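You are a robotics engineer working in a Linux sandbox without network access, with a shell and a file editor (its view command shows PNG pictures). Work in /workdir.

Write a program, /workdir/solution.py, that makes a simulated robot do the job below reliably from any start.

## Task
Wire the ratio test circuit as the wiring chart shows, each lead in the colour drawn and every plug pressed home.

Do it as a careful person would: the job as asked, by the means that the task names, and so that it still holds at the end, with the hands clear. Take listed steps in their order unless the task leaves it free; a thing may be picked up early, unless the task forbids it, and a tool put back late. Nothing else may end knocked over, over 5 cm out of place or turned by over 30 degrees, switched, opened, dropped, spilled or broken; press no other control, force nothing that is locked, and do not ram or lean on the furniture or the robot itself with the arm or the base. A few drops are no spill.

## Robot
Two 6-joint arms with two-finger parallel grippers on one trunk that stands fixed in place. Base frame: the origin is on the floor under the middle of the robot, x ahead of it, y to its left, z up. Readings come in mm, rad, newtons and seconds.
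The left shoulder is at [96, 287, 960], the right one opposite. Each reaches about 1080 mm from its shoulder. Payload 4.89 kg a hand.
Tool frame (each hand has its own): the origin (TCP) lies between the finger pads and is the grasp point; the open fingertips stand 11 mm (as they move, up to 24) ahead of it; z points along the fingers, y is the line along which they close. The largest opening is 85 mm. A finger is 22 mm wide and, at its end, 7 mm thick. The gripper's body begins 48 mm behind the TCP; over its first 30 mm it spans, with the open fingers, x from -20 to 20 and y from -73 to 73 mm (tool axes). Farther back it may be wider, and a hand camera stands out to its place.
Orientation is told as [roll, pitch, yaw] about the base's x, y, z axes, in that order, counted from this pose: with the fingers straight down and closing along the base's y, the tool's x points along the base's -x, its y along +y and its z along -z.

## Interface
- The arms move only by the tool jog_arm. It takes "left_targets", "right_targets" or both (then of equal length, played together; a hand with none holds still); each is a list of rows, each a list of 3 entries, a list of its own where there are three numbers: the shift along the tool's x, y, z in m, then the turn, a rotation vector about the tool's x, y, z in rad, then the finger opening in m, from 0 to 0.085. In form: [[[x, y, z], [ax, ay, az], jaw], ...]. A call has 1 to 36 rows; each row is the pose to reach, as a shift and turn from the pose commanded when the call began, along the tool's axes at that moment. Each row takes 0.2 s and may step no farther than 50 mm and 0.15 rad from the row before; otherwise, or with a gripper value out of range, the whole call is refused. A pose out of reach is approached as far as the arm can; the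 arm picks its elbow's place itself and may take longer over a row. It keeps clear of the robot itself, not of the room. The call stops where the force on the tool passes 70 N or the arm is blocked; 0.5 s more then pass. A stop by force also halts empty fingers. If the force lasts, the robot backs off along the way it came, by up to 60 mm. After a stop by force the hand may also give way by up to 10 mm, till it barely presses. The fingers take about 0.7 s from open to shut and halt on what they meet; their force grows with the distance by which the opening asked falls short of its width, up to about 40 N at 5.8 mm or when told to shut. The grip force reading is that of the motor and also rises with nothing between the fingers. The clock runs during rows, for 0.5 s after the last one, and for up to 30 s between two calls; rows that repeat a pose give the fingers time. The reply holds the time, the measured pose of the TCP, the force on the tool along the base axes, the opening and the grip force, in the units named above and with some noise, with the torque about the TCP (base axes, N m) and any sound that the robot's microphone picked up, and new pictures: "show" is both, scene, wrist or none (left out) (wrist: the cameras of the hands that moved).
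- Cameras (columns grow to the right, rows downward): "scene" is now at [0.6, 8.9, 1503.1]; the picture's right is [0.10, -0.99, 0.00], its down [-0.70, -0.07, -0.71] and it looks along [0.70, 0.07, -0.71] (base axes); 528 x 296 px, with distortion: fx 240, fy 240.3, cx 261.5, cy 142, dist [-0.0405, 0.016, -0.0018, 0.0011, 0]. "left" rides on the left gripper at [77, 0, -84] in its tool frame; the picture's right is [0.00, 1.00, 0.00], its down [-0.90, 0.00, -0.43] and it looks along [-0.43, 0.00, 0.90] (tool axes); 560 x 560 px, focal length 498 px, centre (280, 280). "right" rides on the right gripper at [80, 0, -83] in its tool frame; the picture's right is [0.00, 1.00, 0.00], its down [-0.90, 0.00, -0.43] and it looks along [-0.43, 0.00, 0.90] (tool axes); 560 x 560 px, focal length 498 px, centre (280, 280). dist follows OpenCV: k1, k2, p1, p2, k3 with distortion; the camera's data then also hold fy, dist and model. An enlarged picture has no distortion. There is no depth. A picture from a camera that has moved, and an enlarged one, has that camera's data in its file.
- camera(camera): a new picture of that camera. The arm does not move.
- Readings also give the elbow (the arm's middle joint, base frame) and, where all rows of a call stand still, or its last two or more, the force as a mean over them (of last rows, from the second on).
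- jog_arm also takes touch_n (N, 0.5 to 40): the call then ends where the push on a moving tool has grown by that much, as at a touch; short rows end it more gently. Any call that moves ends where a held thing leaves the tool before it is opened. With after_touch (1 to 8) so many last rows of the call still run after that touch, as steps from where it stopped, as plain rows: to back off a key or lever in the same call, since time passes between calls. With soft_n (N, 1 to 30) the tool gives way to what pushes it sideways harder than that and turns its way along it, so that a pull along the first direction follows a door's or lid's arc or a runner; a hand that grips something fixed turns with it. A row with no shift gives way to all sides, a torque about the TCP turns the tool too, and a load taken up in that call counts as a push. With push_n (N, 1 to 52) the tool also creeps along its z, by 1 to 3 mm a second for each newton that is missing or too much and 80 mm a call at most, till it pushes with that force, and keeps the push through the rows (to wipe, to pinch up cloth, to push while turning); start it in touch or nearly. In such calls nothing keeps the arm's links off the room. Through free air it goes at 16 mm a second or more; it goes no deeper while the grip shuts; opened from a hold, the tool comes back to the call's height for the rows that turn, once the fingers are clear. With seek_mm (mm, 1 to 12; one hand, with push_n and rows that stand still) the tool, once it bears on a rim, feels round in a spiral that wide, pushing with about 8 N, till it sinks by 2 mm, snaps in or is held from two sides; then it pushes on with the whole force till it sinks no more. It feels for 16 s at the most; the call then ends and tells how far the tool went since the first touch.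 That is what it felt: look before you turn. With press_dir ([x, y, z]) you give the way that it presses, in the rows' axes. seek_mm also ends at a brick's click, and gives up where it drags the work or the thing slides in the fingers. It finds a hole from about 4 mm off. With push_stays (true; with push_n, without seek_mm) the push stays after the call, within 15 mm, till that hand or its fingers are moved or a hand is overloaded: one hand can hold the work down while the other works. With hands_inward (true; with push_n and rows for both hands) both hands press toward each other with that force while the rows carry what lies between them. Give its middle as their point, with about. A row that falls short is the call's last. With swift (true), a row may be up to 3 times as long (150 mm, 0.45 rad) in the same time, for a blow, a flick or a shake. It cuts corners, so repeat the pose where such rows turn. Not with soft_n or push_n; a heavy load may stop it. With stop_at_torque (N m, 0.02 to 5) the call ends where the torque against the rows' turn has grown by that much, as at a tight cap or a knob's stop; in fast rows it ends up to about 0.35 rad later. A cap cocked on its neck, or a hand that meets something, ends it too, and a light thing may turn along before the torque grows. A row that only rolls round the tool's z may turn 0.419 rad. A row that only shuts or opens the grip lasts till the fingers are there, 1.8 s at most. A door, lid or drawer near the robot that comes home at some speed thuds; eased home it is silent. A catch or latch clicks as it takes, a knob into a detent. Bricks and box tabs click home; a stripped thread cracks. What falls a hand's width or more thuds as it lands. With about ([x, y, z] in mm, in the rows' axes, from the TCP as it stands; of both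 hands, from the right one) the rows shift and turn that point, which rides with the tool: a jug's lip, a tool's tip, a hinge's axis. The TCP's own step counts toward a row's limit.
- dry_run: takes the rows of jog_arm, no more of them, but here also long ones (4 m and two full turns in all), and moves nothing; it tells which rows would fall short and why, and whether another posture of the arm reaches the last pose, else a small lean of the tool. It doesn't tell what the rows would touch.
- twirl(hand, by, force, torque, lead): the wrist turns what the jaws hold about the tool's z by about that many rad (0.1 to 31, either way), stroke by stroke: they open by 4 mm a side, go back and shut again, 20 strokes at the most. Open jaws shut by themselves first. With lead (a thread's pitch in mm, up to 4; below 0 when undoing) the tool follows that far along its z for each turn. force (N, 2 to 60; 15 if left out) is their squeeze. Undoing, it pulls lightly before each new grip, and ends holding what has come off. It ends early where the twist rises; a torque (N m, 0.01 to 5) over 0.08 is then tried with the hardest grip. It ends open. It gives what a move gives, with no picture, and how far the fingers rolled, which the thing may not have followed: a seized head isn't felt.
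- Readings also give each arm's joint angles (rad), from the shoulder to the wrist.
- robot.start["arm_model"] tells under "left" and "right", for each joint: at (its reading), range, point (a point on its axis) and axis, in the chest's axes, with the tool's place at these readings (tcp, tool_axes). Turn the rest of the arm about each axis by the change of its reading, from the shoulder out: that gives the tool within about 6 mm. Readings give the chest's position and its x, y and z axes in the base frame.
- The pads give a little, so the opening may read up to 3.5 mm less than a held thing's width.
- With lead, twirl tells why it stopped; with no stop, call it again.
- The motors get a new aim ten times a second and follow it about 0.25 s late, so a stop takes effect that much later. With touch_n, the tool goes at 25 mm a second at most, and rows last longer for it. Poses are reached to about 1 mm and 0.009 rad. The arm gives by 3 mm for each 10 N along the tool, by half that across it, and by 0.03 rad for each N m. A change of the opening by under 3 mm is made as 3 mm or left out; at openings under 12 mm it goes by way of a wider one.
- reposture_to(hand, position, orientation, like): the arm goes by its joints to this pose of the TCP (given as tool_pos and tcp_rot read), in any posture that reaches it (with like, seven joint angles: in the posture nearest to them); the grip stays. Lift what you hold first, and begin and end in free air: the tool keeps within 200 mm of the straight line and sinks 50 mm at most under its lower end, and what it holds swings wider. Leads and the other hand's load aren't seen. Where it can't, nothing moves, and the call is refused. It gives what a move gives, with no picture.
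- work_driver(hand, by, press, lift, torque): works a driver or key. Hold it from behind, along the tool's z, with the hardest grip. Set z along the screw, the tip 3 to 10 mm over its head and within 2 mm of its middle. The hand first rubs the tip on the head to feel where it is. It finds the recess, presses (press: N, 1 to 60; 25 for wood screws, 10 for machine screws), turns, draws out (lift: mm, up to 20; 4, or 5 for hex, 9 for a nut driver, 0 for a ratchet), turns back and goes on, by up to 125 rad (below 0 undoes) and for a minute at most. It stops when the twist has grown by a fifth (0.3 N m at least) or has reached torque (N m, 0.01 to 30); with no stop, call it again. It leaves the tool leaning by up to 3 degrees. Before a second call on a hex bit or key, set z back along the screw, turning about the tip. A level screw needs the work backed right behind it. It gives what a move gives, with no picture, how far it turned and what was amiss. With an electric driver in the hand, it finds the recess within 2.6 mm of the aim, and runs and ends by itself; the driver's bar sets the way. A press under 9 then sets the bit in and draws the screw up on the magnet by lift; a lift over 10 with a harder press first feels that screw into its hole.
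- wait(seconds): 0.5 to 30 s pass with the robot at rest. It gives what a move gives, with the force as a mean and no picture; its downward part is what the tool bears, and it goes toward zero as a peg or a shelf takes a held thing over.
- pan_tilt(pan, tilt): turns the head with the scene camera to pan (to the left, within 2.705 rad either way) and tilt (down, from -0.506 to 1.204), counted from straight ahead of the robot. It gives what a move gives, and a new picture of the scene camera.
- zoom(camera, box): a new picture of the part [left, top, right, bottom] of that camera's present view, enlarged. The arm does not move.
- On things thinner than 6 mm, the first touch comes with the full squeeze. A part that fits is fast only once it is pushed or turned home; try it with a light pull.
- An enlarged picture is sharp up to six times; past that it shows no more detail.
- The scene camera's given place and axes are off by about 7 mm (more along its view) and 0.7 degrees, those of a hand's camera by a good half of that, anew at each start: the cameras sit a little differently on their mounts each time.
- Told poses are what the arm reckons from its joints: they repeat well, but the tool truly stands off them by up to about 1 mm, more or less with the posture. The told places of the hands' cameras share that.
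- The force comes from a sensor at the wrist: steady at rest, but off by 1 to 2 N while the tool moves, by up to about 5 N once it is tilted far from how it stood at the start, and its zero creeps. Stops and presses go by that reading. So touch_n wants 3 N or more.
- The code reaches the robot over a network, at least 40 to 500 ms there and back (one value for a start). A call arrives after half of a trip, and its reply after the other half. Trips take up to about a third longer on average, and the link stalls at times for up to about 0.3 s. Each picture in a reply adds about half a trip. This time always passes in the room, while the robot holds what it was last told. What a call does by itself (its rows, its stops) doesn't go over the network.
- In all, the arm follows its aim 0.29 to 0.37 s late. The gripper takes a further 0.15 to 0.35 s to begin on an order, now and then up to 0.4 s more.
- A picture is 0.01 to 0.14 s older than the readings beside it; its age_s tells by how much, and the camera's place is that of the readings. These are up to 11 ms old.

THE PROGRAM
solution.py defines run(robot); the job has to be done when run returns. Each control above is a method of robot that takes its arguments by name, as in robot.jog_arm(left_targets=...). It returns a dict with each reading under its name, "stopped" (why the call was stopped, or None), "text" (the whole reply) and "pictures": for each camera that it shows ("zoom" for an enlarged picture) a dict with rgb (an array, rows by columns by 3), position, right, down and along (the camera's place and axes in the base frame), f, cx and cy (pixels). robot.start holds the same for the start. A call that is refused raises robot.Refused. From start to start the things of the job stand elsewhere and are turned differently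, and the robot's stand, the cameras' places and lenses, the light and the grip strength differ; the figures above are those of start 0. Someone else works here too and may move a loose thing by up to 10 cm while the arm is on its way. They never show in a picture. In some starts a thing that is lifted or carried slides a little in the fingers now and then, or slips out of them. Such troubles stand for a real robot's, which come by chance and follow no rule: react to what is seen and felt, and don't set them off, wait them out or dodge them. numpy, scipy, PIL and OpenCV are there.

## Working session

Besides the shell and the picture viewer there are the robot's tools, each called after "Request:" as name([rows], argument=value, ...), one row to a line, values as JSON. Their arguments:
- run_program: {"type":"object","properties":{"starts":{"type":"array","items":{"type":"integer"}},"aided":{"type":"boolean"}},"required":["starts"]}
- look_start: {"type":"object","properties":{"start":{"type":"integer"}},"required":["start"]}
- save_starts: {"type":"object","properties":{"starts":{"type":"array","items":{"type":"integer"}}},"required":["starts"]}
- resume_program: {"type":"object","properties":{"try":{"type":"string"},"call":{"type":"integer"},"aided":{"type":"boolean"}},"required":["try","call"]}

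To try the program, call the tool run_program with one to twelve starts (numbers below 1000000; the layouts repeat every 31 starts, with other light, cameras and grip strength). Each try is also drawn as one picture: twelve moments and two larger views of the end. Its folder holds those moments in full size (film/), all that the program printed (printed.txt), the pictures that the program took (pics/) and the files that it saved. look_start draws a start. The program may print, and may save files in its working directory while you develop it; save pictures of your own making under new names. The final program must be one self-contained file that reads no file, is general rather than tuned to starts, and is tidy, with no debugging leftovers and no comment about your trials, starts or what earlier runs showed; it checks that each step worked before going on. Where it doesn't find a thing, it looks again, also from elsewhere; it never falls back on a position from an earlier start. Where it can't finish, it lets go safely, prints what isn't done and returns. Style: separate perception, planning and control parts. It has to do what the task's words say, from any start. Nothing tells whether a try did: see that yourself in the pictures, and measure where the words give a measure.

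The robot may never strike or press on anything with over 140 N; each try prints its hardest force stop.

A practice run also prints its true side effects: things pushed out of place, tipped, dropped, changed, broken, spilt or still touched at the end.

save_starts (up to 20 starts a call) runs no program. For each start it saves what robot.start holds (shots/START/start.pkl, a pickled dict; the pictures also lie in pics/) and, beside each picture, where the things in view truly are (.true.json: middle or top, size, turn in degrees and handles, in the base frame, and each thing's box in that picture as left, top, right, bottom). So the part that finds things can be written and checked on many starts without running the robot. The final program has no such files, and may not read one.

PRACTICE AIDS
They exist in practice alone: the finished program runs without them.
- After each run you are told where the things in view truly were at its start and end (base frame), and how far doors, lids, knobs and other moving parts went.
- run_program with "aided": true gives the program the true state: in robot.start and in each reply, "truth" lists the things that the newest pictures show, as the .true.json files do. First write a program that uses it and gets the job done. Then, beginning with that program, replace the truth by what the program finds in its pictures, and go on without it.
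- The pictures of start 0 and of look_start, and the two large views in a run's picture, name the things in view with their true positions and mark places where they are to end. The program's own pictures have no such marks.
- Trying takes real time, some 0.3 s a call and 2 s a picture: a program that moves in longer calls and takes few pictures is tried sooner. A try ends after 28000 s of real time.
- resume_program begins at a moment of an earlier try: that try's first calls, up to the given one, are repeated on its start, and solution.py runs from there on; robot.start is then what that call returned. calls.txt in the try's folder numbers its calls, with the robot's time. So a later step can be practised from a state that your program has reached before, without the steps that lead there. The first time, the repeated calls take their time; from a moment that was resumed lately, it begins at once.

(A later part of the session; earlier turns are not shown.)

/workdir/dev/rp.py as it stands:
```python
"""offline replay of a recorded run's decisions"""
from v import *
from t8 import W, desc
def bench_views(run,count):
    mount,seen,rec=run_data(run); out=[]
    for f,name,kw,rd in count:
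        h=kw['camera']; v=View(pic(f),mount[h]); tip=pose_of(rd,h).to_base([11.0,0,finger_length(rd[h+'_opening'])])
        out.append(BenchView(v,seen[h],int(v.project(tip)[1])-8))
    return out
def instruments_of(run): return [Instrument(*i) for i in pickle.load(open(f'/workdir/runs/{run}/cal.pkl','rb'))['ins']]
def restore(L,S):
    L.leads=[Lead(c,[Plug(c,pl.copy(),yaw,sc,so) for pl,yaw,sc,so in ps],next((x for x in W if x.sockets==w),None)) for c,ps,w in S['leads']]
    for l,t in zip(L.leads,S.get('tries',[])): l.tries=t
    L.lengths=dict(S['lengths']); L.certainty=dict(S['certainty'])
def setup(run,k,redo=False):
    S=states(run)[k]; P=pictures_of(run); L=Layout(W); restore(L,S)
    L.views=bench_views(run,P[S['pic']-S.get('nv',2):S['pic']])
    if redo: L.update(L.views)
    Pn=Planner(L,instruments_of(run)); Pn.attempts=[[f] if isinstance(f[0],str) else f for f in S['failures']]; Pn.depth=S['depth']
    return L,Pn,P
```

View /workdir/tmp/v.png

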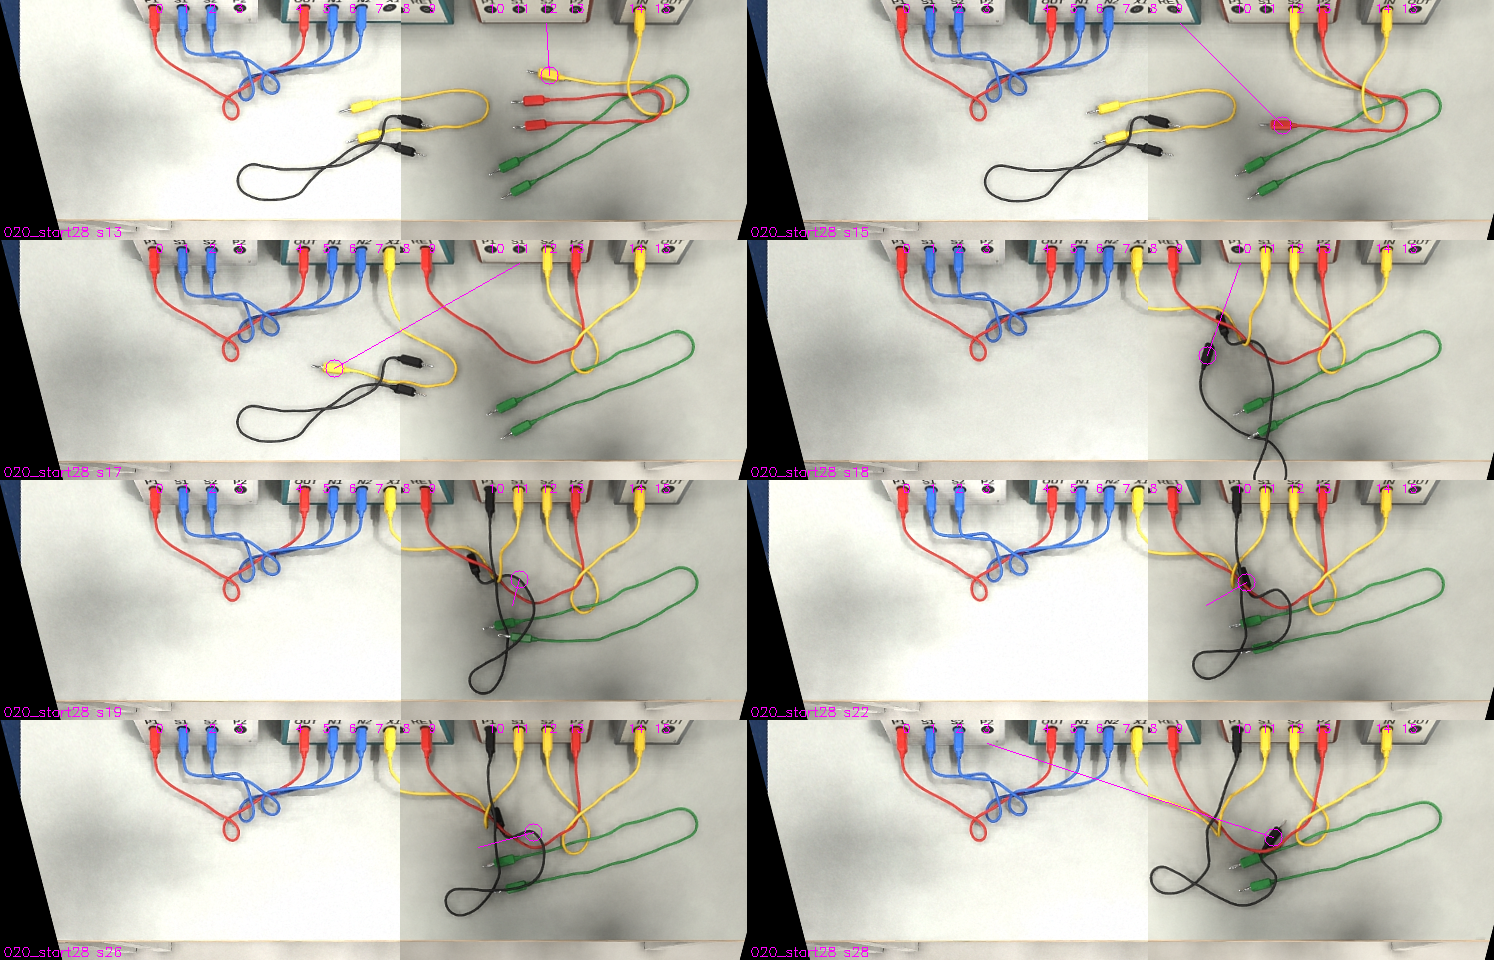

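```bash
cd /workdir; ls; wc -l src/*.py solution.py; cmp solution.py tmp/solution_11of11.py && echo same; grep -n "come_out" -r src | head; cat dev/t26.py
```

```text
__pycache__
build.sh
dev
exp
lg.sh
mont.py
pics
runs
shots
solution.py
src
src_v10
src_v11
src_v12
src_v13
src_v14
start0
tmp
tr.sh
   110 src/00_base.py
   209 src/10_camera.py
   127 src/15_chart.py
   387 src/20_leads.py
   101 src/25_held.py
    44 src/30_reach.py
   210 src/35_grasp.py
   296 src/40_plan.py
   103 src/50_arm.py
   146 src/60_job.py
   326 src/70_work.py
  2059 solution.py
  4118 total
same
src/20_leads.py:158:    def come_out(self, plug):
src/20_leads.py:303:                    plug.proud = view.come_out(plug)
from rp import *
run='020_start27'; mount,seen,rec=run_data(run); so=all_sockets(instruments_of(run))
A,B=[BenchView(View(pic(f),mount['left']),seen['left'],350) for f in ('/workdir/runs/021_start27/pics/209_left.png','/workdir/runs/022_start27/pics/233_left.png')]
outs=np.r_[0.0,np.arange(2.0,14.0,0.5)]
def show(tag,V,p):
    D=[np.abs(V.rear_picture(p,o)-p.picture) for o in outs]; e=np.array([d.mean() for d in D])
    print(tag,'now',V.come_out(p),f'e0 {e[0]:.3f} min {e.min():.3f} at {outs[e.argmin()]}')
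for k,c in ((0,'red'),(1,'blue'),(4,'red'),(5,'blue'),(6,'blue')):
    p=Plug(c,so[k],0.0,1,k); p.picture=A.rear_picture(p); show(f'{k} true0',B,p)
    for d in (2.5,6):
        p.picture=A.rear_picture(p,d); show(f'   shifted {d}',B,p)
print('unchanged plugs over whole runs')
for run in ('020_start27','020_start28','020_start30'):
    S=states(run); P=pictures_of(run); so=all_sockets(instruments_of(run)); ref={}; E=[]; T=[]
    for k,s in enumerate(S):
        V=bench_views(run,P[s['pic']-s.get('nv',2):][:2])
        for c,ps,w in s['leads']:
            for pl,yaw,sc,n in ps:
                if n is None: continue
                p=Plug(c,pl,yaw,sc,n); v=best_view(V,pl)
                if n not in ref: ref[n]=(v.rear_picture(p),v.rear_picture(p,3.0)); continue
                E.append(np.abs(v.rear_picture(p)-ref[n][0]).mean()); T.append(np.abs(v.rear_picture(p)-ref[n][1]).mean())
    print(run,np.percentile(E,[50,90,97,100]).round(3).tolist(),'3mm off',np.percentile(T,[0,50,100]).round(3).tolist())
```

```bash
cd /workdir; cat src/20_leads.py
```

```text
# ======================================================================================
# Perception: plugs and cords on the bench
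# ======================================================================================

@dataclass(eq=False)
class Plug:
    colour: str
    place: np.ndarray
    yaw: float
    score: float = 1.0
    socket: int = None              # where it is seated
    picture: np.ndarray = None      # how it looked just after it was pressed home
    proud: float = 0.0              # how far it has come out since

    def point(self, along, across=0.0):
        """A place given along the pin from the front face, and to the left of that."""
        return (self.place + np.multiply.outer(along, heading(self.yaw))
                + np.multiply.outer(across, heading(self.yaw + math.pi / 2)))

    def local(self, points):
        return (points - self.place) @ turn(2, self.yaw)

    @property
    def middle(self):
        return self.point(-BODY_LENGTH / 2)

    @property
    def tail(self):
        return self.point(-TAIL_END)


def patch(xs, ys, step=2.0):
    """Points that fill a rectangle evenly."""
    xs, ys = (np.linspace(*span, max(2, round(abs(span[1] - span[0]) / step) + 1)) for span in (xs, ys))
    return np.array(list(itertools.product(xs, ys)))


def both_sides(points):
    return np.vstack([points, points * (1, -1)])


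def laid_out(shape, places, yaws):
    """A flat shape (points x 2) put at each of the places with each of their yaws."""
    c, s = np.cos(yaws)[:, None], np.sin(yaws)[:, None]
    x, y = shape.T
    return places[:, None] + np.stack([c * x - s * y, s * x + c * y, 0 * c * x], -1)


# Seen from above, from the body's middle: where a plug's colour is (+) and is not (-), and how much that counts.
PLUG_PATTERN = (
    (patch((-14, -6), (-4.5, 4.5), 3), 0.34), (patch((-4, 4), (-4.5, 4.5), 3), 0.33),
    (patch((6, 14), (-4.5, 4.5), 3), 0.33),
    (patch((-23, -18), (-1.8, 1.8)), 0.2), (patch((-33, -26), (-0.7, 0.7)), 0.15),
    (both_sides(patch((-14, 14), (8.7, 10.2), 3)), -0.45), (patch((18, 23), (-5, 5)), -0.35),
    (both_sides(patch((-25, -19), (6, 8))), -0.2),
)
PLUG_FULL_SCORE = sum(weight for _, weight in PLUG_PATTERN if weight > 0)
# Two cords side by side may be as wide as a plug, but lack its closed rim.
PLUG_RIM = (patch((-13, 13), (4.3, 5.0)), patch((-13, 13), (-5.0, -4.3)),
            patch((13.2, 14.2), (-4, 4), 1), patch((-15.5, -14.5), (-4, 4), 1))


class BenchView:
    """What one picture from above shows of the bench in front of the instruments."""

    def __init__(self, view, instruments, last_row):
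        self.view = view
        self.height = bench_height(instruments)
        self.scale = view.f / (view.pos[2] - self.height)
        rows, columns = np.indices((last_row, view.rgb.shape[1]))
        spots = view.on_plane(np.dstack([columns, rows]), UP * self.height)
        self.known = (panel_gap(instruments, spots) > 1.0).astype(np.float32)
        rgb = view.rgb[:last_row]
        shares = colour_shares(balanced(rgb, rgb[self.known > 0]), int(40 * self.scale) | 1)
        level = brightness(rgb).astype(np.uint8)
        self.bright = level > 0.97 * cv2.medianBlur(level, int(40 * self.scale) | 1)
        self.all_shares = shares
        self.shares = {colour: share * self.known for colour, share in shares.items()}
        self.taken = np.minimum(sum(self.shares.values()), 1.0)
        # Contact shadows pass for a little black, so only deep black counts as a thing in the way.
        self.solid = {**self.shares, "black": np.clip((self.shares["black"] - 0.6) / 0.3, 0, 1)}

    def at(self, image, points):
        """A map's values at places (any shape x 3)."""
        pixels = self.view.project(points).reshape(-1, 2)
        padded = np.pad(pixels, ((0, -len(pixels) % 1024), (0, 0))).reshape(-1, 1024, 2)
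        return sample(image, padded).ravel()[:len(pixels)].reshape(np.shape(points)[:-1])

    def shows(self, points):
        pixels = self.view.project(points)
        return bool(np.all(self.view.shows(pixels, 2) & (pixels[..., 1] < len(self.known) - 2)))

    def lowered(self, points, height):
        """Where raised points seem to be, if they are taken to lie at that height above the bench."""
        return self.view.on_plane(self.view.project(points), UP * (self.height + height))

    def blank(self, image, corners, value):
        cv2.fillConvexPoly(image, cv2.convexHull(np.round(self.view.project(corners)).astype(np.int32)), value)

    def plugs(self, colour, seated, least=0.55):
        """The loose plugs of a colour, the clearest first."""
        own = self.shares[colour].copy()
        for plug in seated:
            self.blank(own, body_corners(plug, 2.0), 0.0)
        # Glare leaves only a faint tint on a plug's top, or none, within a rim of full colour.
        closed = cv2.morphologyEx(own, cv2.MORPH_CLOSE, np.ones((round(10 * self.scale) | 1,) * 2, np.uint8))
        glare = self.bright & ndimage.binary_fill_holes(own > 0.5)
        own = np.minimum(closed, 3.0 * own + 0.4 * (colour == "black") + glare)
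        crossed = np.maximum(own, 0.65 * np.minimum(sum(self.shares[c] for c in HUES), 1.0))
        filled = np.maximum(crossed, 0.5 * self.taken)
        thick = cv2.blur(own, (round(9 * self.scale),) * 2) > 0.58
        stride = max(1, round(3 * self.scale))
        seeds = self.view.on_plane(np.argwhere(thick[::stride, ::stride])[:, ::-1] * stride,
                                   UP * (self.height + 1.3 * BODY_HALF))

        def scores(places, yaws):
            return sum(weight * self.at(filled if weight > 0 else own, laid_out(shape, places, yaws)).mean(1)
                       for shape, weight in PLUG_PATTERN) / PLUG_FULL_SCORE

        if not len(seeds):
            return []
        turns = np.arange(0, 360, 15) * DEG
        places, yaws = np.repeat(seeds, len(turns), 0), np.tile(turns, len(seeds))
        rough = scores(places, yaws)
        steps = np.array(list(itertools.product((-1, 0, 1), repeat=3)))
        found = []
        while rough.max() > least - 0.12:
            tries = []
            for back in (0.0, math.pi):
                place, yaw = places[rough.argmax()], yaws[rough.argmax()] + back
                for size in (2.0, 2.0, 1.0, 1.0, 0.5, 0.5):
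                    near = place + size * steps * (1, 1, 0), yaw + 3 * DEG * size * steps[:, 2]
                    values = scores(*near)
                    place, yaw = (v[values.argmax()] for v in near)
                rim = min(self.at(crossed, laid_out(shape, place[None], yaw[None])).mean() for shape in PLUG_RIM)
                tries.append(Plug(colour, place + heading(yaw) * BODY_LENGTH / 2, wrap(yaw),
                                  values.max() - 0.6 * max(0.0, 0.85 - rim)))
            plug = max(tries, key=lambda p: p.score)
            plug.place[2] = self.height + BODY_HALF
            rough[rough.argmax()] = 0
            if plug.score > least and not any(overlap(plug, other) for other in found):
                found.append(plug)
                rough[np.all(np.abs(plug.local(places) + (BODY_LENGTH / 2, 0, 0))[:, :2] < (22, 8), 1)] = 0
        whole = [p for p in found if self.shows(p.point(np.array([-TAIL_END - 5, 4.0])))]
        return sorted(whole, key=lambda p: -p.score)

    def seated_share(self, plug):
        """How much of a seated plug's place shows its colour."""
        top = plug.point(*patch((-28, -10), (-3, 3)).T) + UP * 4.0
        return float(self.at(np.maximum(self.all_shares[plug.colour], 0.4 * self.taken), top).mean())

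    def rear_picture(self, plug, out=0.0):
        """The rear half of a seated plug, supposing that it has come out by so much."""
        along, across = np.meshgrid(np.arange(-TAIL_END - 4, -18.0, 0.5), np.arange(-8, 8.1, 1.0))
        rgb = np.sqrt(sample(self.view.rgb, self.view.project(plug.point(along - out, across))) + 8.0)
        return rgb / rgb.mean()

    def come_out(self, plug):
        """How far a seated plug has moved out of its socket since its picture was taken."""
        outs = np.r_[0.0, np.arange(2.0, 14.0, 0.5)]
        errors = [np.abs(self.rear_picture(plug, out) - plug.picture).mean() for out in outs]
        return float(outs[np.argmin(errors)]) if min(errors) < 0.75 * errors[0] else 0.0

    def cord_near(self, colour, place, yaw):
        """The place and direction of a cord of that colour close to the given ones, or None."""
        sides, turns = map(np.ravel, np.meshgrid(np.linspace(-7, 7, 29), np.linspace(-0.35, 0.35, 11)))
        places = place + np.outer(sides, heading(yaw + math.pi / 2))
        fits = self.at(self.shares[colour], laid_out(patch((-9, 9), (-1.8, 1.8), 1.2), places, yaw + turns)).mean(1)
        best = np.argmax(fits - 0.01 * np.abs(sides))
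        return (places[best], yaw + turns[best]) if fits[best] > 0.55 else None

    def trace(self, plug, others, length=None, strangers=()):
        """Follows a plug's cord, of that length if known, and not into the cords of strangers. Gives, for each other
        plug, the cost of the best way there and its points; under None, the best way that need not end at a plug."""
        step, turns = 5.0, np.array([0, 0.09, -0.09, 0.2, -0.2, 0.36, -0.36])
        own = cv2.GaussianBlur(self.shares[plug.colour], (0, 0), self.scale) / 0.8
        for other in (plug, *others, *strangers):
            self.blank(own, body_corners(other, 0.5), 0.0)
        for stranger in strangers:
            line = np.vstack([stranger.middle, self.trace(stranger, [], 50.0)[None][1]])
            cv2.polylines(own, [np.round(self.view.project(line)).astype(np.int32)], False, 0.0, round(7 * self.scale))
        support = np.maximum(np.minimum(own, 1), 0.55 * cv2.GaussianBlur(self.taken, (0, 0), self.scale))
        support = np.where(self.known > 0, support, 0.45).astype(np.float32) - 0.45
        tails = [self.lowered(p.tail, 3.0) for p in (plug, *others)]
        places = tails[0] + np.outer(np.repeat([-2, 0, 2], 3), heading(plug.yaw + math.pi / 2))
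        yaws, costs = plug.yaw + math.pi + np.tile([-0.15, 0, 0.15], 3), np.zeros(9)
        history, ends = [], {}
        for count in range(1, round((length + 50 if length else 800) / step) + 1):
            parents = np.repeat(np.arange(len(costs)), len(turns))
            bends = np.tile(turns, len(costs))
            yaws = yaws[parents] + bends
            ahead = laid_out(np.array([[step / 2, 0], [step, 0]]), places[parents], yaws)
            costs = costs[parents] + (0.55 - self.at(support, ahead).mean(1)) ** 2 * 2 + 3.0 * bends ** 2
            order = np.argsort(costs)
            cells = np.round(np.column_stack([ahead[order, 1, :2] / 1.5, yaws[order] / 0.14])).astype(np.int64)
            order = order[np.sort(np.unique(cells @ (1 << 40, 1 << 20, 1), return_index=True)[1])[:500]]
            places, yaws, costs = ahead[order, 1], yaws[order], costs[order]
            history.append((places, parents[order]))
            for other, tail in zip(others, tails[1:]):
                total = costs + (np.linalg.norm(places - tail, axis=1) / 4) ** 2 + (wrap(yaws - other.yaw) / 0.4) ** 2
                if length:
                    total += min(((count * step - length) / 22) ** 2, 25)
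                if count * step > 150 and total.min() < ends.get(other, (math.inf,))[0]:
                    ends[other] = (total.min(), count, total.argmin())
            if costs[0] - 0.6 * count < ends.get(None, (math.inf,))[0]:
                ends[None] = (costs[0] - 0.6 * count, count, 0)

        def way(count, index):
            points = []
            for places, parents in history[count - 1::-1]:
                points.append(places[index])
                index = parents[index]
            return np.array([tails[0]] + points[::-1])

        return {other: (cost, way(count, index)) for other, (cost, count, index) in ends.items()}


def bench_height(instruments):
    return float(np.mean([i.centre[2] for i in instruments])) - SOCKET_HEIGHT


def panel_gap(instruments, points):
    """How far places lie in front of the nearest instrument's panel."""
    nearest = np.abs(points[..., 1, None] - all_sockets(instruments)[:, 1]).argmin(-1)
    owner = np.repeat(np.arange(len(instruments)), [i.count for i in instruments])[nearest]
    return -np.choose(owner, [i.to_local(points)[..., 0] for i in instruments])


def body_corners(plug, margin=0.0):
    half = (-BODY_HALF - margin, BODY_HALF + margin)
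    return plug.place + box_corners((-BODY_LENGTH - margin, margin), half, half) @ turn(2, plug.yaw).T


def overlap(plug, other):
    """Whether two plugs as seen would share much of their bodies."""
    inside = np.abs(other.local(plug.point(np.linspace(-30, -2, 8)))[:, :2] + (BODY_LENGTH / 2 + 3, 0))
    return np.all(inside < (BODY_LENGTH / 2 + 3, 1.4 * BODY_HALF), 1).sum() >= 3


def best_view(views, place):
    return min(views, key=lambda v: np.linalg.norm((v.view.pos - place)[:2]))


@dataclass(eq=False)
class Lead:
    colour: str
    plugs: list = field(default_factory=list)       # those of its two plugs whose places are known
    wire: Wire = None                               # settled once a plug is seated
    tries: int = 0                                  # steps spent on it since a plug of it was seated

    @property
    def seated(self):
        return [plug for plug in self.plugs if plug.socket is not None]

    @property
    def loose(self):
        return [plug for plug in self.plugs if plug.socket is None]

    def twin(self, plug):
        return next((other for other in self.plugs if other is not plug), None)


class Layout:
    """Where the plugs are and which two belong to one lead, kept up from look to look."""
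    NO_WAY = 45.0                   # the cost of a pair whose cord can't be followed

    def __init__(self, wires):
        self.wires = wires
        self.leads = [Lead(wire.colour) for wire in wires]
        self.lengths = {}
        self.certainty = {colour: 0.0 for colour in COLOURS}
        self.views = []

    @property
    def plugs(self):
        return [plug for lead in self.leads for plug in lead.plugs]

    @property
    def seated(self):
        return [plug for lead in self.leads for plug in lead.seated]

    @property
    def clear(self):
        """Whether every plug is found and plainly belongs to its lead."""
        return all(len(lead.plugs) == 2 and self.certainty[lead.colour] > 20 for lead in self.leads)

    @property
    def wired(self):
        return sum(not plug.proud for plug in self.seated) == 2 * len(self.wires)

    def update(self, views, doubtful=False):
        """Takes in new pictures, the first two from the usual viewpoints.
        With doubtful, poorer matches pass for plugs."""
        self.views = views
        for lead in self.leads:
            for plug in lead.seated:
                shares = [view.seated_share(plug) for view in views if view.shows(plug.middle)]
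                if shares and max(shares) < 0.25:
                    lead.plugs.remove(plug)
                else:
                    view = best_view(views[:2], plug.place)
                    plug.picture = view.rear_picture(plug) if plug.picture is None else plug.picture
                    plug.proud = view.come_out(plug)
            if not lead.seated:
                lead.wire = None
        for colour in {lead.colour for lead in self.leads}:
            leads = [lead for lead in self.leads if lead.colour == colour]
            missing = sum(2 - len(lead.seated) for lead in leads)
            if missing:
                self._pair(leads, self._loose_plugs(colour, 0.56 if doubtful else 0.68)[:missing])

    def found_again(self, plug, view):
        """A loose plug in a closer picture, or None. One that lies on top of cords seems to have moved a little."""
        for seen in view.plugs(plug.colour, self.seated):
            gaps = {other: np.linalg.norm(seen.middle - other.middle)
                    for other in self.plugs if other.colour == plug.colour}
            alike = abs(wrap(seen.yaw - plug.yaw)) < 25 * DEG
            if min(gaps, key=gaps.get) is plug and gaps[plug] < (25 if alike else 9):
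                return seen
        return None

    def lost_plug(self, lead, length):
        """A guess at a lead's unseen plug, straight on from where its cord is last seen, and the cord from there."""
        known = lead.plugs[0]
        ways = [view.trace(known, [], length)[None] for view in self.views if view.shows(known.tail)]
        seen = min(ways, key=lambda way: way[0], default=(0, []))[1]
        if len(seen) < 10:
            return None
        onward = unit(seen[-1] - seen[-4])
        cord = np.vstack([seen, seen[-1] + np.outer(np.arange(5, length, 5), onward)])
        cord = cord[arc_lengths(cord) <= length][::-1]
        return Plug(lead.colour, cord[0] + TAIL_END * onward, math.atan2(onward[1], onward[0]), 0.0), cord

    def _loose_plugs(self, colour, least):
        ranked = [(plug.score - 0.2 * (view is not best_view(self.views, plug.middle)), plug)
                  for view in self.views for plug in view.plugs(colour, self.seated, least)]
        found = []
        for _, plug in sorted(ranked, key=lambda entry: -entry[0]):
            if not any(overlap(plug, other) for other in found):
                found.append(plug)
        return found

    def _cord_costs(self, colour, ends):
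        """For each two plugs, how badly the pictures support a cord between them."""
        costs, measured = {}, []
        for k, plug in enumerate(ends[:-1]):
            for view in self.views:
                if not view.shows(plug.tail):
                    continue
                ways = view.trace(plug, [end for end in ends if end is not plug], self.lengths.get(colour))
                for other in ends[k + 1:]:
                    cost, points = ways[other]
                    costs[plug, other] = costs[other, plug] = min(cost, costs.get((plug, other), self.NO_WAY))
                    if cost < 15:
                        measured.append((cost, arc_lengths(points)[-1]))
        if measured and colour not in self.lengths:
            self.lengths[colour] = min(measured)[1]
        return costs

    def _pair(self, leads, found):
        """Shares the loose plugs out among the leads of a colour: by their cords, and by where
        each lead's plugs lay before."""
        colour = leads[0].colour
        ends = found + [plug for lead in leads for plug in lead.seated]
        if colour not in self.lengths:
            self._cord_costs(colour, ends)
        costs = self._cord_costs(colour, ends) if len(leads) > 1 else {}
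        memory = np.clip(self.certainty[colour] / 2, 3.0, 25.0)

        def moved(plug, lead):
            gaps = [np.linalg.norm(plug.middle - old.middle) for old in lead.loose]
            return min(min(gaps, default=math.inf) / 30.0, 1.0) if lead.plugs else 0.0

        options = {}
        slots = [lead for lead in leads for _ in range(2 - len(lead.seated))]
        for owners in itertools.permutations(slots, len(found)):
            plugs = [lead.seated + [p for p, owner in zip(found, owners) if owner is lead] for lead in leads]
            cost = (sum(costs.get(tuple(pair), self.NO_WAY) for pair in plugs)
                    + memory * sum(moved(p, owner) for p, owner in zip(found, owners)))
            key = frozenset(frozenset(pair) for pair in plugs)
            options[key] = min(options.get(key, (math.inf,)), (cost, plugs), key=lambda option: option[0])
        best, *others = sorted(options.values(), key=lambda option: option[0])
        self.certainty[colour] = others[0][0] - best[0] if others else 2 * self.NO_WAY
        for lead, plugs in zip(leads, best[1]):
            lead.plugs = plugs
```

```bash
cd /workdir; cat src/60_job.py src/70_work.py
```

```text
# ======================================================================================
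# Control: finding the instruments and looking at the bench
# ======================================================================================

CAMERA_PLACE = np.array([78.0, 0.0, -84.0])     # in the tool frame, roughly


class Trouble(Exception):
    """A step went wrong in a way that the job cannot go on from."""


def looking_at(target, distance, yaw, tilt, lean=20 * DEG):
    """The pose that has the camera this far from a target, which lies lean off the tool's axis."""
    way = np.array([-math.sin(lean), 0.0, math.cos(lean)])
    return Pose(target, yaw, tilt).placing(CAMERA_PLACE + distance * way, target)


class Lookout:
    """Carries the cameras about, and knows the instruments as each hand has measured them."""
    # Ahead, aside from the middle, half the hands' distance, height and tilt.
    SEARCH = ((500, 0, 220, 1050, 25), (520, 0, 330, 1050, 25), (450, 0, 200, 1150, 25), (560, 0, 150, 1080, 35),
              (480, 280, 220, 1080, 25), (480, -280, 220, 1080, 25), (400, 0, 260, 1200, 15), (600, 0, 260, 1120, 25))
    # Distance from the sockets, yaw and tilt.
    CALIBRATION = ((270, -25, 25), (230, 20, 35), (300, 0, 5), (230, -20, 35), (260, 25, 20), (230, -5, 15))
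    VIEWPOINTS = ((-70, 60, 0), (50, -60, -60), (-40, -110, 0), (30, 110, -60))

    def __init__(self, arms):
        self.arms = arms
        self.instruments = None
        self.seen_by = {}

    @property
    def bench(self):
        return bench_height(self.instruments)

    @property
    def middle(self):
        return all_sockets(self.instruments).mean(0)

    def parked(self, hand):
        return Pose([450.0, SIDE[hand] * max(450.0, SIDE[hand] * self.middle[1] + 350.0), 1100.0])

    def park(self):
        self.arms.move_both({hand: [self.parked(hand)] for hand in HANDS})

    def bring(self, hand, pose):
        """Moves one hand to a pose in free air, and the other out of its way."""
        other = other_hand(hand)
        self.arms.move_both({hand: [within_reach(hand, pose)], other: [self.parked(other)]})

    def find_instruments(self):
        """Searches with both hands' cameras, beginning where the head is looking."""
        head = self.arms.robot.start["pictures"]["scene"]
        middle = head["position"][1] + 1000.0 * head["along"][1]
        points = []
        for x, aside, half, z, tilt in self.SEARCH:
            poses = {hand: Pose([x, middle + aside + half * SIDE[hand], z], 0.0, tilt * DEG) for hand in HANDS}
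            self.arms.move_both({hand: [within_reach(hand, pose)] for hand, pose in poses.items()})
            latest = [rough_sockets(self.arms.view(hand)) for hand in HANDS]
            points += latest
            for chosen in (latest, points):
                self.instruments = group_sockets(np.vstack(chosen))
                if tuple(i.count for i in self.instruments) == SOCKET_COUNTS:
                    return
        raise Trouble("the instruments' sockets were not found")

    def read_chart(self):
        """Reads the chart, which stands behind the instruments, through enlarged pictures of the head camera."""
        robot = self.arms.robot
        self.park()
        head = robot.camera(camera="scene")["pictures"]["scene"]
        for side, up, half in ((20, 290, 280), (20, 300, 210), (140, 300, 230), (-100, 300, 230), (20, 200, 260),
                               (20, 400, 260), (260, 290, 280), (-220, 290, 280)):
            target = self.middle + (130, side, up)
            if half != 280:
                way = target - head["position"]
                head = robot.pan_tilt(pan=math.atan2(way[1], way[0]),
                                      tilt=math.atan2(-way[2], math.hypot(*way[:2])))["pictures"]["scene"]
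            view = View(head)
            corners = view.project(target + box_corners((0, 0), (-half, half), (-0.65 * half, 0.65 * half)))
            size = np.array(view.rgb.shape[1::-1])
            box = np.r_[np.clip(corners.min(0), 0, size - 20), np.clip(corners.max(0), 20, size)]
            wires = read_chart(robot.zoom(camera="scene", box=box.astype(int).tolist())["pictures"]["zoom"]["rgb"])
            if wires:
                return wires
        raise Trouble("the wiring chart could not be read")

    def socket_views(self, hand, farther):
        """Pictures from several sides of the sockets that a hand reaches."""
        sockets = all_sockets(self.instruments)[::int(SIDE[hand])]
        sockets = sockets[:max(6, sum(reaches(hand, seating_pose(place, 0.0)) for place in sockets))]
        right, left = sorted(sockets[[0, -1]], key=lambda place: place[1])
        shares = np.linspace(0.08, 0.92, max(len(self.CALIBRATION), round((left - right)[1] / 70)))
        views = []
        for share, (distance, yaw, tilt) in zip(shares, itertools.cycle(self.CALIBRATION)):
            self.bring(hand, looking_at(right + share * (left - right), distance + farther, yaw * DEG, tilt * DEG))
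            views.append(self.arms.view(hand))
        return views

    def calibrate(self):
        """Places the sockets and the hands' cameras."""
        views = {hand: [] for hand in HANDS}
        counts = {}
        for farther in (0.0, 40.0):
            errors = []
            for hand in HANDS:
                views[hand] += self.socket_views(hand, farther)
                self.arms.mount[hand], self.seen_by[hand], error, seen = calibrate(
                    views[hand], self.instruments, np.zeros(6))
                counts[hand] = [part.sum() * (np.mean(part > 1) > 0.6) for part in
                                np.split(seen, np.cumsum(SOCKET_COUNTS)[:-1])]
                errors.append(error)
            if max(errors) < 0.6 and np.maximum(*counts.values()).min() > 0:
                break
        else:
            raise Trouble("the sockets could not be measured")
        self.instruments = [self.seen_by[max(HANDS, key=lambda hand: counts[hand][k])][k]
                            for k in range(len(SOCKET_COUNTS))]
        for hand in HANDS:
            self.seen_by[hand] = [own if count else shared for own, shared, count in
                                  zip(self.seen_by[hand], self.instruments, counts[hand])]

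    def socket(self, hand, index):
        """A socket's place for that hand, and the way that a plug goes in."""
        yaws = np.repeat([i.yaw for i in self.instruments], SOCKET_COUNTS)
        return all_sockets(self.seen_by[hand])[index], yaws[index]

    def bench_view(self, hand):
        view = self.arms.view(hand)
        tip = self.arms.pose(hand).to_base([11.0, 0.0, finger_length(self.arms.opening(hand))])
        return BenchView(view, self.seen_by[hand], int(view.project(tip)[1]) - 8)

    def survey(self, shift=(0, 0, 0)):
        """Both hands' pictures of the whole bench."""
        self.arms.jaw.update({hand: Arms.OPEN for hand in HANDS})
        poses = {hand: Pose(self.middle + shift + (-250, 220 * SIDE[hand], 450), 0.0, 2 * DEG) for hand in HANDS}
        self.arms.move_both({hand: [within_reach(hand, pose)] for hand, pose in poses.items()})
        return [self.bench_view(hand) for hand in HANDS]

    def close_up(self, hand, place, opening):
        """A picture from straight above a place on the bench."""
        self.arms.jaw[hand] = opening
        self.bring(hand, looking_at(np.r_[place[:2], self.bench], 285.0, 0.0, -12 * DEG, 12 * DEG))
        return self.bench_view(hand)


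# ======================================================================================
# Control: taking, moving and seating plugs, and the job as a whole
# ======================================================================================

class Setback(Exception):
    """A step did not work; the bench is looked over again."""


def rest_of(path, start, here):
    """The poses of a path that lie ahead of a hand that stopped on it."""
    gaps = []
    for a, b in zip([start] + path, path):
        way = b.pos - a.pos
        share = np.clip((here.pos - a.pos) @ way / max(way @ way, 1e-6), 0, 1)
        gaps.append(np.linalg.norm(a.pos + share * way - here.pos))
    return path[int(np.argmin(gaps)):]


class Worker:
    """Carries out the planner's steps with one hand at a time."""
    CARRY = 68.0                    # this high over the bench, fingertips pass over seated plugs
    CLEAR = 175.0                   # this high, the TCP may move anywhere
    STANDOFF = 20.0                 # of the pin from the panel, for the last look
    MOST_PULL = 8.0
    MOST_PUSH = 50.0
    HAND_BOX = (145, 275, 415, 545)
    ON_EDGE = (16.8, 18.9)          # the opening on a plug that its cord has rolled on to an edge
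    WIDTHS = {"body": ((11.5, 15.2), ON_EDGE), "end": ((1.5, 15.2), ON_EDGE), "cord": ((1.2, 5.5),)}

    def __init__(self, arms, lookout, layout, planner):
        self.arms, self.lookout, self.layout, self.planner = arms, lookout, layout, planner

    def at_height(self, pose, height):
        return pose.shifted(UP * (self.lookout.bench + height - pose.pos[2]))

    def has_room(self, pose, opening):
        return clear_of(pose.to_base(hand_points(opening)), self.planner.instruments, self.layout.seated)

    def perform(self, step):
        step.lead.tries += 1
        planned = step.grasp
        try:
            if step.plug.socket is not None:
                self.press_again(step)
            else:
                self.look_again(step)
                action = self.rake if step.grasp.part == "rake" else self.shift if step.socket is None else self.seat
                action(step)
        except Setback as setback:
            print(f"{step.plug.colour} plug: {setback}")
        if step.plug.socket is None:
            self.planner.attempts.append([(grasp.part, grasp.place) for grasp in (planned, step.grasp)])
        self.let_go(step.hand)

    def look_again(self, step):
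        """Checks the step's grasp on a close picture, and corrects it."""
        grasp, old = step.grasp, step.plug
        view = self.lookout.close_up(step.hand, grasp.place, grasp.opening)
        if grasp.part in ("cord", "rake"):
            found = view.cord_near(old.colour, grasp.place, grasp.course)
            if not found:
                raise Setback("its cord does not lie where it seemed to")
            planner = self.planner.grasps(view, step.lead, old)
            better = (planner.for_cord if grasp.part == "cord" else planner.for_raking)(step.hand, *found, grasp.arc)
        else:
            found = self.layout.found_again(old, view)
            if not found:
                raise Setback("it is no longer there")
            old.place, old.yaw = found.place, found.yaw
            planner = self.planner.grasps(view, step.lead, old)
            better = (planner.for_shifting if step.socket is None else planner.for_seating)(step.hand)
        if not better:
            raise Setback("there is no room for the fingers")
        step.grasp = better

    def come_down(self, hand, grasp):
        """Comes down from above, gently at the end. For a cord, the fingertips feel for the bench."""
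        arms, pose = self.arms, grasp.pose
        away = np.array([-10.0, 0.0, 0.0]) * (self.planner.gap(pose.pos) < 80)
        stopped = arms.move(hand, self.at_height(pose.shifted(away), self.CLEAR), pose.shifted(away + UP * 50),
                            jaw=grasp.opening, hold=1)
        stopped = stopped or arms.move(hand, pose.shifted(UP * 18), step=12, touch_n=6, hold=1)
        if stopped:
            raise Setback("something is in the hand's way")
        if grasp.part in ("cord", "rake"):
            arms.move(hand, pose.shifted(UP * 5), pose.shifted(UP * -2.5), step=2.5, touch_n=3, loaded=True)
            arms.move(hand, arms.pose(hand).shifted(UP * 0.4), hold=1, loaded=True)
        else:
            arms.move(hand, pose, step=4, touch_n=5, hold=1, loaded=True)
        if arms.pose(hand).pos[2] > pose.pos[2] + 2.5:
            raise Setback("the fingers did not get down beside it")

    def close_on(self, hand, grasp):
        self.come_down(hand, grasp)
        width = self.arms.grip(hand, 0.0)
        if not any(least < width < most for least, most in self.WIDTHS[grasp.part]):
            self.arms.grip(hand, grasp.opening)
            raise Setback(f"the fingers shut to {width:.1f} mm")

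    def rake(self, step):
        """Draws a lead over the bench with the shut fingertips, and eases off it."""
        arms, hand, way = self.arms, step.hand, unit(step.shift)
        self.come_down(hand, step.grasp)
        start = arms.aim[hand].shifted(UP * 0.6)
        stopped = arms.move(hand, start, start.shifted(step.shift + 6 * way), step=6, touch_n=6)
        arms.move(hand, arms.aim[hand].shifted(UP * 2 - min(6.0, (arms.aim[hand].pos - start.pos) @ way) * way), step=4)
        if stopped:
            raise Setback("it is caught on something")

    def take(self, hand, grasp):
        self.close_on(hand, grasp)
        pose = self.arms.aim[hand].shifted(UP * (8 if grasp.part == "cord" else 3))
        out = pose.shifted(grasp.slide)
        self.carry(hand, pose, out, out.shifted(UP * 15), self.lifted(out))

    def lifted(self, pose):
        """At the carrying height, and far enough from the panels to turn."""
        pose = self.at_height(pose, self.CARRY + finger_length(13.0))
        return pose.shifted((-max(0.0, 70 - self.planner.gap(pose.pos)), 0, 0))

    def carry(self, hand, *path, hold=0):
        """Moves what the hand holds, gently enough to notice a cord that catches; one may come free again."""
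        arms, path = self.arms, list(path)
        for _ in range(3):
            start = arms.aim[hand]
            stopped = arms.move(hand, *path, step=14.0, touch_n=self.MOST_PULL, hold=hold)
            if not arms.holds(hand):
                raise Setback("it slipped out")
            if not stopped:
                return
            path = rest_of(path, start, arms.aim[hand])
        raise Setback("it is caught on something")

    def shift(self, step):
        self.take(step.hand, step.grasp)
        self.lay_down(step)

    def lay_down(self, step):
        end = moved_pose(step.grasp, step.shift, step.twist)
        self.carry(step.hand, self.at_height(end, self.CARRY + finger_length(13.0)), end.shifted(UP * 18))
        self.set_down(step.hand, end.shifted(UP * 1.5))

    def set_down(self, hand, pose):
        """Lowers what the hand holds to a pose, or till it rests on something, and lets go of it."""
        arms = self.arms
        if arms.move(hand, pose, step=4, touch_n=4):
            arms.move(hand, pose, step=4, touch_n=4)
        arms.grip(hand, max(arms.opening(hand) + 7.0, 22.0 if self.has_room(arms.aim[hand], 22.0) else 0.0))

    def put_back(self, step, start):
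        """Takes a plug that did not go into its socket back the way it came, and lays it on a free place."""
        self.carry(step.hand, self.lifted(self.arms.aim[step.hand]), start)
        spot = self.planner.shifting(step.lead, step.plug, step.hand, step.grasp,
                                     step.plug.point(np.array([0.0, -2 * TAIL_END])))
        if spot is not None:
            self.lay_down(spot)

    def let_go(self, hand):
        """Sets down whatever the hand still holds, opens it and takes it up out of the way."""
        arms = self.arms
        if arms.holds(hand):
            pose = arms.pose(hand)
            low = pose_over(pose.pos, pose.yaw, pose.tilt, pose.roll, 13.0, self.lookout.bench + HIGH_TIPS)
            self.set_down(hand, pose.shifted(UP * min(0.0, low.pos[2] - pose.pos[2])))
        if arms.jaw[hand] == 0.0:
            arms.grip(hand, 12.0)
        if arms.aim[hand].pos[2] < self.lookout.bench + self.CLEAR:
            self.withdraw(hand)

    def withdraw(self, hand):
        """Lifts the open hand. Where a lead hangs on it, it eases off, opens wider and wriggles."""
        arms, low = self.arms, self.arms.aim[hand]
        away = np.array([-1.0, 0.0, 0.0]) * (self.planner.gap(low.pos) < 80)
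        top = self.at_height(low.shifted(25 * away), self.CLEAR)
        stopped = arms.move(hand, low.shifted(UP * 20 + 2 * away), top, step=25, touch_n=self.MOST_PULL)
        for opening, twist in ((45.0, 0), (Arms.OPEN, 0), (Arms.OPEN, 35), (Arms.OPEN, -35), (30.0, 70), (30.0, -70)):
            if not stopped:
                return
            here = arms.aim[hand].pos
            eased = Pose(here - UP * np.clip(here[2] - low.pos[2] - 10, 0, 15), low.yaw + twist * DEG, low.tilt)
            if reaches(hand, eased) and self.has_room(eased, opening):
                arms.move(hand, eased, jaw=opening, hold=3, touch_n=self.MOST_PULL)
            stopped = arms.move(hand, Pose(top.pos, arms.aim[hand].yaw, low.tilt), step=25, touch_n=self.MOST_PULL)

    def seat(self, step):
        self.take(step.hand, step.grasp)
        hold = Hold((step.plug.place - step.grasp.pose.pos) @ step.grasp.pose.axes * (1, 0, 1), PLUG_TILT)
        aim = Insertion(*self.lookout.socket(step.hand, step.socket), hold)
        start, over = self.arms.aim[step.hand], UP * (self.CARRY + BODY_HALF - SOCKET_HEIGHT)
        try:
            self.carry(step.hand, aim.pose(-45).shifted(over), aim.pose(-self.STANDOFF).shifted(over),
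                       aim.pose(-self.STANDOFF), hold=2)
            self.insert(step, aim)
        except Setback as setback:
            if self.arms.holds(step.hand):
                print(f"{step.plug.colour} plug: {setback}")
                self.put_back(step, start)
                raise Setback("it is laid down again")
            raise
        self.release_seated(step.hand)
        step.plug.place, step.plug.yaw, step.plug.socket = self.planner.sockets[step.socket], aim.yaw, step.socket
        step.lead.wire = next(wire for wire in self.layout.wires if step.socket in wire.sockets)
        step.lead.tries = 0
        self.planner.attempts.clear()
        print(f"{step.plug.colour} plug: seated in socket {step.socket + 1}")

    def insert(self, step, aim):
        """Sights the pin on the socket, enters it and presses the plug home; tries again on a miss."""
        arms, hand = self.arms, step.hand
        for attempt in range(4):
            self.sight(step, aim)
            rest_force = arms.force(hand)
            if attempt % 2:
                self.comb(hand, aim)
            if self.enter(hand, aim, feel=attempt >= 2) and self.press_home(hand, aim, rest_force):
                return
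            arms.move(hand, aim.pose(-self.STANDOFF), step=4, hold=2)
            if not arms.holds(hand):
                raise Setback("it slipped out")
        raise Setback("it did not go into its socket")

    def sight(self, step, aim):
        """Measures how the plug sits in the fingers and where the socket is, in one picture."""
        view = self.arms.view(step.hand, self.HAND_BOX)
        pose = self.arms.pose(step.hand)
        aim.hold = hold = fit_hold(view, pose, aim.hold, self.arms.opening(step.hand) > self.ON_EDGE[0])
        if hold.clarity < 0.53 or not shows_colour(view, pose, hold, step.plug.colour):
            raise Setback("it can't be made out between the fingers")
        if not (2 * DEG < hold.tilt < 28 * DEG and hold.place[2] < 30.5
                and clear_of(aim.pose(PIN_LENGTH).to_base(hand_points(13.0)), self.planner.instruments, [], 0.5)):
            raise Setback("it sits badly in the fingers")
        ring = find_ring(view, aim.place, aim.yaw)
        if ring is not None:
            aim.place = ring

    def comb(self, hand, aim):
        """Brings the pin down close along the panel, which takes a cord away that hangs before the socket."""
        self.arms.move(hand, aim.pose(-self.STANDOFF).shifted(UP * 20), aim.pose(-3).shifted(UP * 20),
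                       aim.pose(-3).shifted(UP * -6), step=5, touch_n=self.MOST_PULL)

    def enter(self, hand, aim, feel):
        """Brings the pin into the socket's mouth, by sight or else by feel; tells whether it went in."""
        arms = self.arms
        if arms.move(hand, aim.pose(-3), step=5, hold=2, touch_n=self.MOST_PULL):
            return False
        if feel:
            arms.move(hand, aim.pose(0), step=1.5, loaded=True)
            arms.move(hand, arms.aim[hand], hold=5, push_n=12, seek_mm=4,
                      press_dir=(heading(aim.yaw) @ arms.aim[hand].axes).tolist())
        else:
            arms.move(hand, aim.pose(5), step=2, hold=2, loaded=True)
        return aim.depth(arms.pose(hand)) > 2.2

    def press_home(self, hand, aim, rest_force):
        """Pushes on, a few newtons more at a time, until the plug has snapped in and gone on to its stop."""
        arms, snapped = self.arms, "snap" in self.arms.heard
        start, way = arms.aim[hand], heading(aim.yaw)
        for depth in np.arange(PIN_LENGTH + 2, PIN_LENGTH + 22, 2.0):
            stopped = arms.move(hand, start.shifted((depth - aim.depth(start)) * way), step=2.5, hold=2, loaded=True)
            push = (rest_force - arms.force(hand)) @ way
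            at_stop = snapped and push > 14
            snapped = snapped or "snap" in arms.heard
            if at_stop or stopped or push > self.MOST_PUSH:
                break
        return snapped

    def release_seated(self, hand):
        """Takes the push off before the fingers open."""
        self.arms.move(hand, self.arms.pose(hand), step=4, hold=1)
        self.arms.grip(hand, max(23.0, self.arms.opening(hand) + 6.0))

    def press_again(self, step):
        """Presses a plug home that has come part way out of its socket."""
        hand, plug = step.hand, step.plug
        aim = Insertion(*self.lookout.socket(hand, plug.socket))
        step.grasp.pose = aim.pose(PIN_LENGTH - plug.proud)
        self.lookout.bring(hand, self.at_height(step.grasp.pose, 2 * self.CLEAR))
        self.close_on(hand, step.grasp)
        self.press_home(hand, aim, self.arms.force(hand))
        self.release_seated(hand)
        plug.picture, plug.proud = None, 0.0
        print(f"{plug.colour} plug: pressed home again in socket {plug.socket + 1}")


def wire_up(lookout, layout, planner, worker):
    """Looks over the bench and does one step, again and again, till all is wired or nothing helps."""
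    elsewhere = itertools.cycle(Lookout.VIEWPOINTS)
    for _ in range(120):
        views = lookout.survey()
        layout.update(views)
        if layout.wired:
            return
        if not layout.clear or planner.stuck:
            layout.update(views + lookout.survey(next(elsewhere)), doubtful=planner.stuck > 1)
        step = planner.next_step()
        if step:
            worker.perform(step)
        elif planner.stuck > len(Lookout.VIEWPOINTS):
            return
        planner.stuck = 0 if step else planner.stuck + 1


def run(robot):
    arms = Arms(robot)
    lookout = Lookout(arms)
    try:
        lookout.find_instruments()
        layout = Layout(lookout.read_chart())
        lookout.calibrate()
    except (Trouble, robot.Refused) as trouble:
        print(f"Nothing is wired: {trouble}.")
        return
    planner = Planner(layout, lookout.instruments)
    worker = Worker(arms, lookout, layout, planner)
    try:
        wire_up(lookout, layout, planner, worker)
    except Exception as error:      # whatever it is, the hands still have to let go
        print(f"The work was broken off: {error!r}")
    for hand in HANDS:
        worker.let_go(hand)
    lookout.park()
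    home = [plug.socket for plug in layout.seated if not plug.proud]
    for wire in layout.wires:
        for socket in wire.sockets:
            if socket not in home:
                print(f"Not done: socket {socket + 1} from the left has no {wire.colour} plug pressed home.")
```

```bash
cd /workdir/dev; time python3 t26.py; df -h /workdir | tail -1; ls ../runs | tail -12
```

```text
0 true0 now 0.0 e0 0.014 min 0.014 at 0.0
   shifted 2.5 now 2.5 e0 0.038 min 0.014 at 2.5
   shifted 6 now 6.0 e0 0.072 min 0.015 at 6.0
1 true0 now 0.0 e0 0.014 min 0.014 at 0.0
   shifted 2.5 now 2.5 e0 0.037 min 0.014 at 2.5
   shifted 6 now 6.0 e0 0.062 min 0.014 at 6.0
4 true0 now 0.0 e0 0.042 min 0.042 at 0.0
   shifted 2.5 now 0.0 e0 0.069 min 0.052 at 2.0
   shifted 6 now 5.5 e0 0.102 min 0.065 at 5.5
5 true0 now 8.0 e0 0.135 min 0.083 at 8.0
   shifted 2.5 now 8.5 e0 0.137 min 0.067 at 8.5
   shifted 6 now 8.0 e0 0.144 min 0.048 at 8.0
6 true0 now 0.0 e0 0.036 min 0.036 at 0.0
   shifted 2.5 now 0.0 e0 0.040 min 0.035 at 2.0
   shifted 6 now 5.0 e0 0.058 min 0.037 at 5.0
unchanged plugs over whole runs
020_start27 [0.027, 0.043, 0.093, 0.142] 3mm off [0.029, 0.049, 0.135]
020_start28 [0.037, 0.052, 0.065, 0.082] 3mm off [0.028, 0.05, 0.102]
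020_start30 [0.023, 0.043, 0.054, 0.067] 3mm off [0.027, 0.047, 0.088]
/dev/vda        252G  1.9G   80G   3% /
018_start24
018_start25
019_start26
019_start27
019_start28
019_start29
019_start30
020_start27
020_start28
020_start30
021_start27
022_start27
real	0m11.642s
user	0m11.436s
sys	0m0.408s
```

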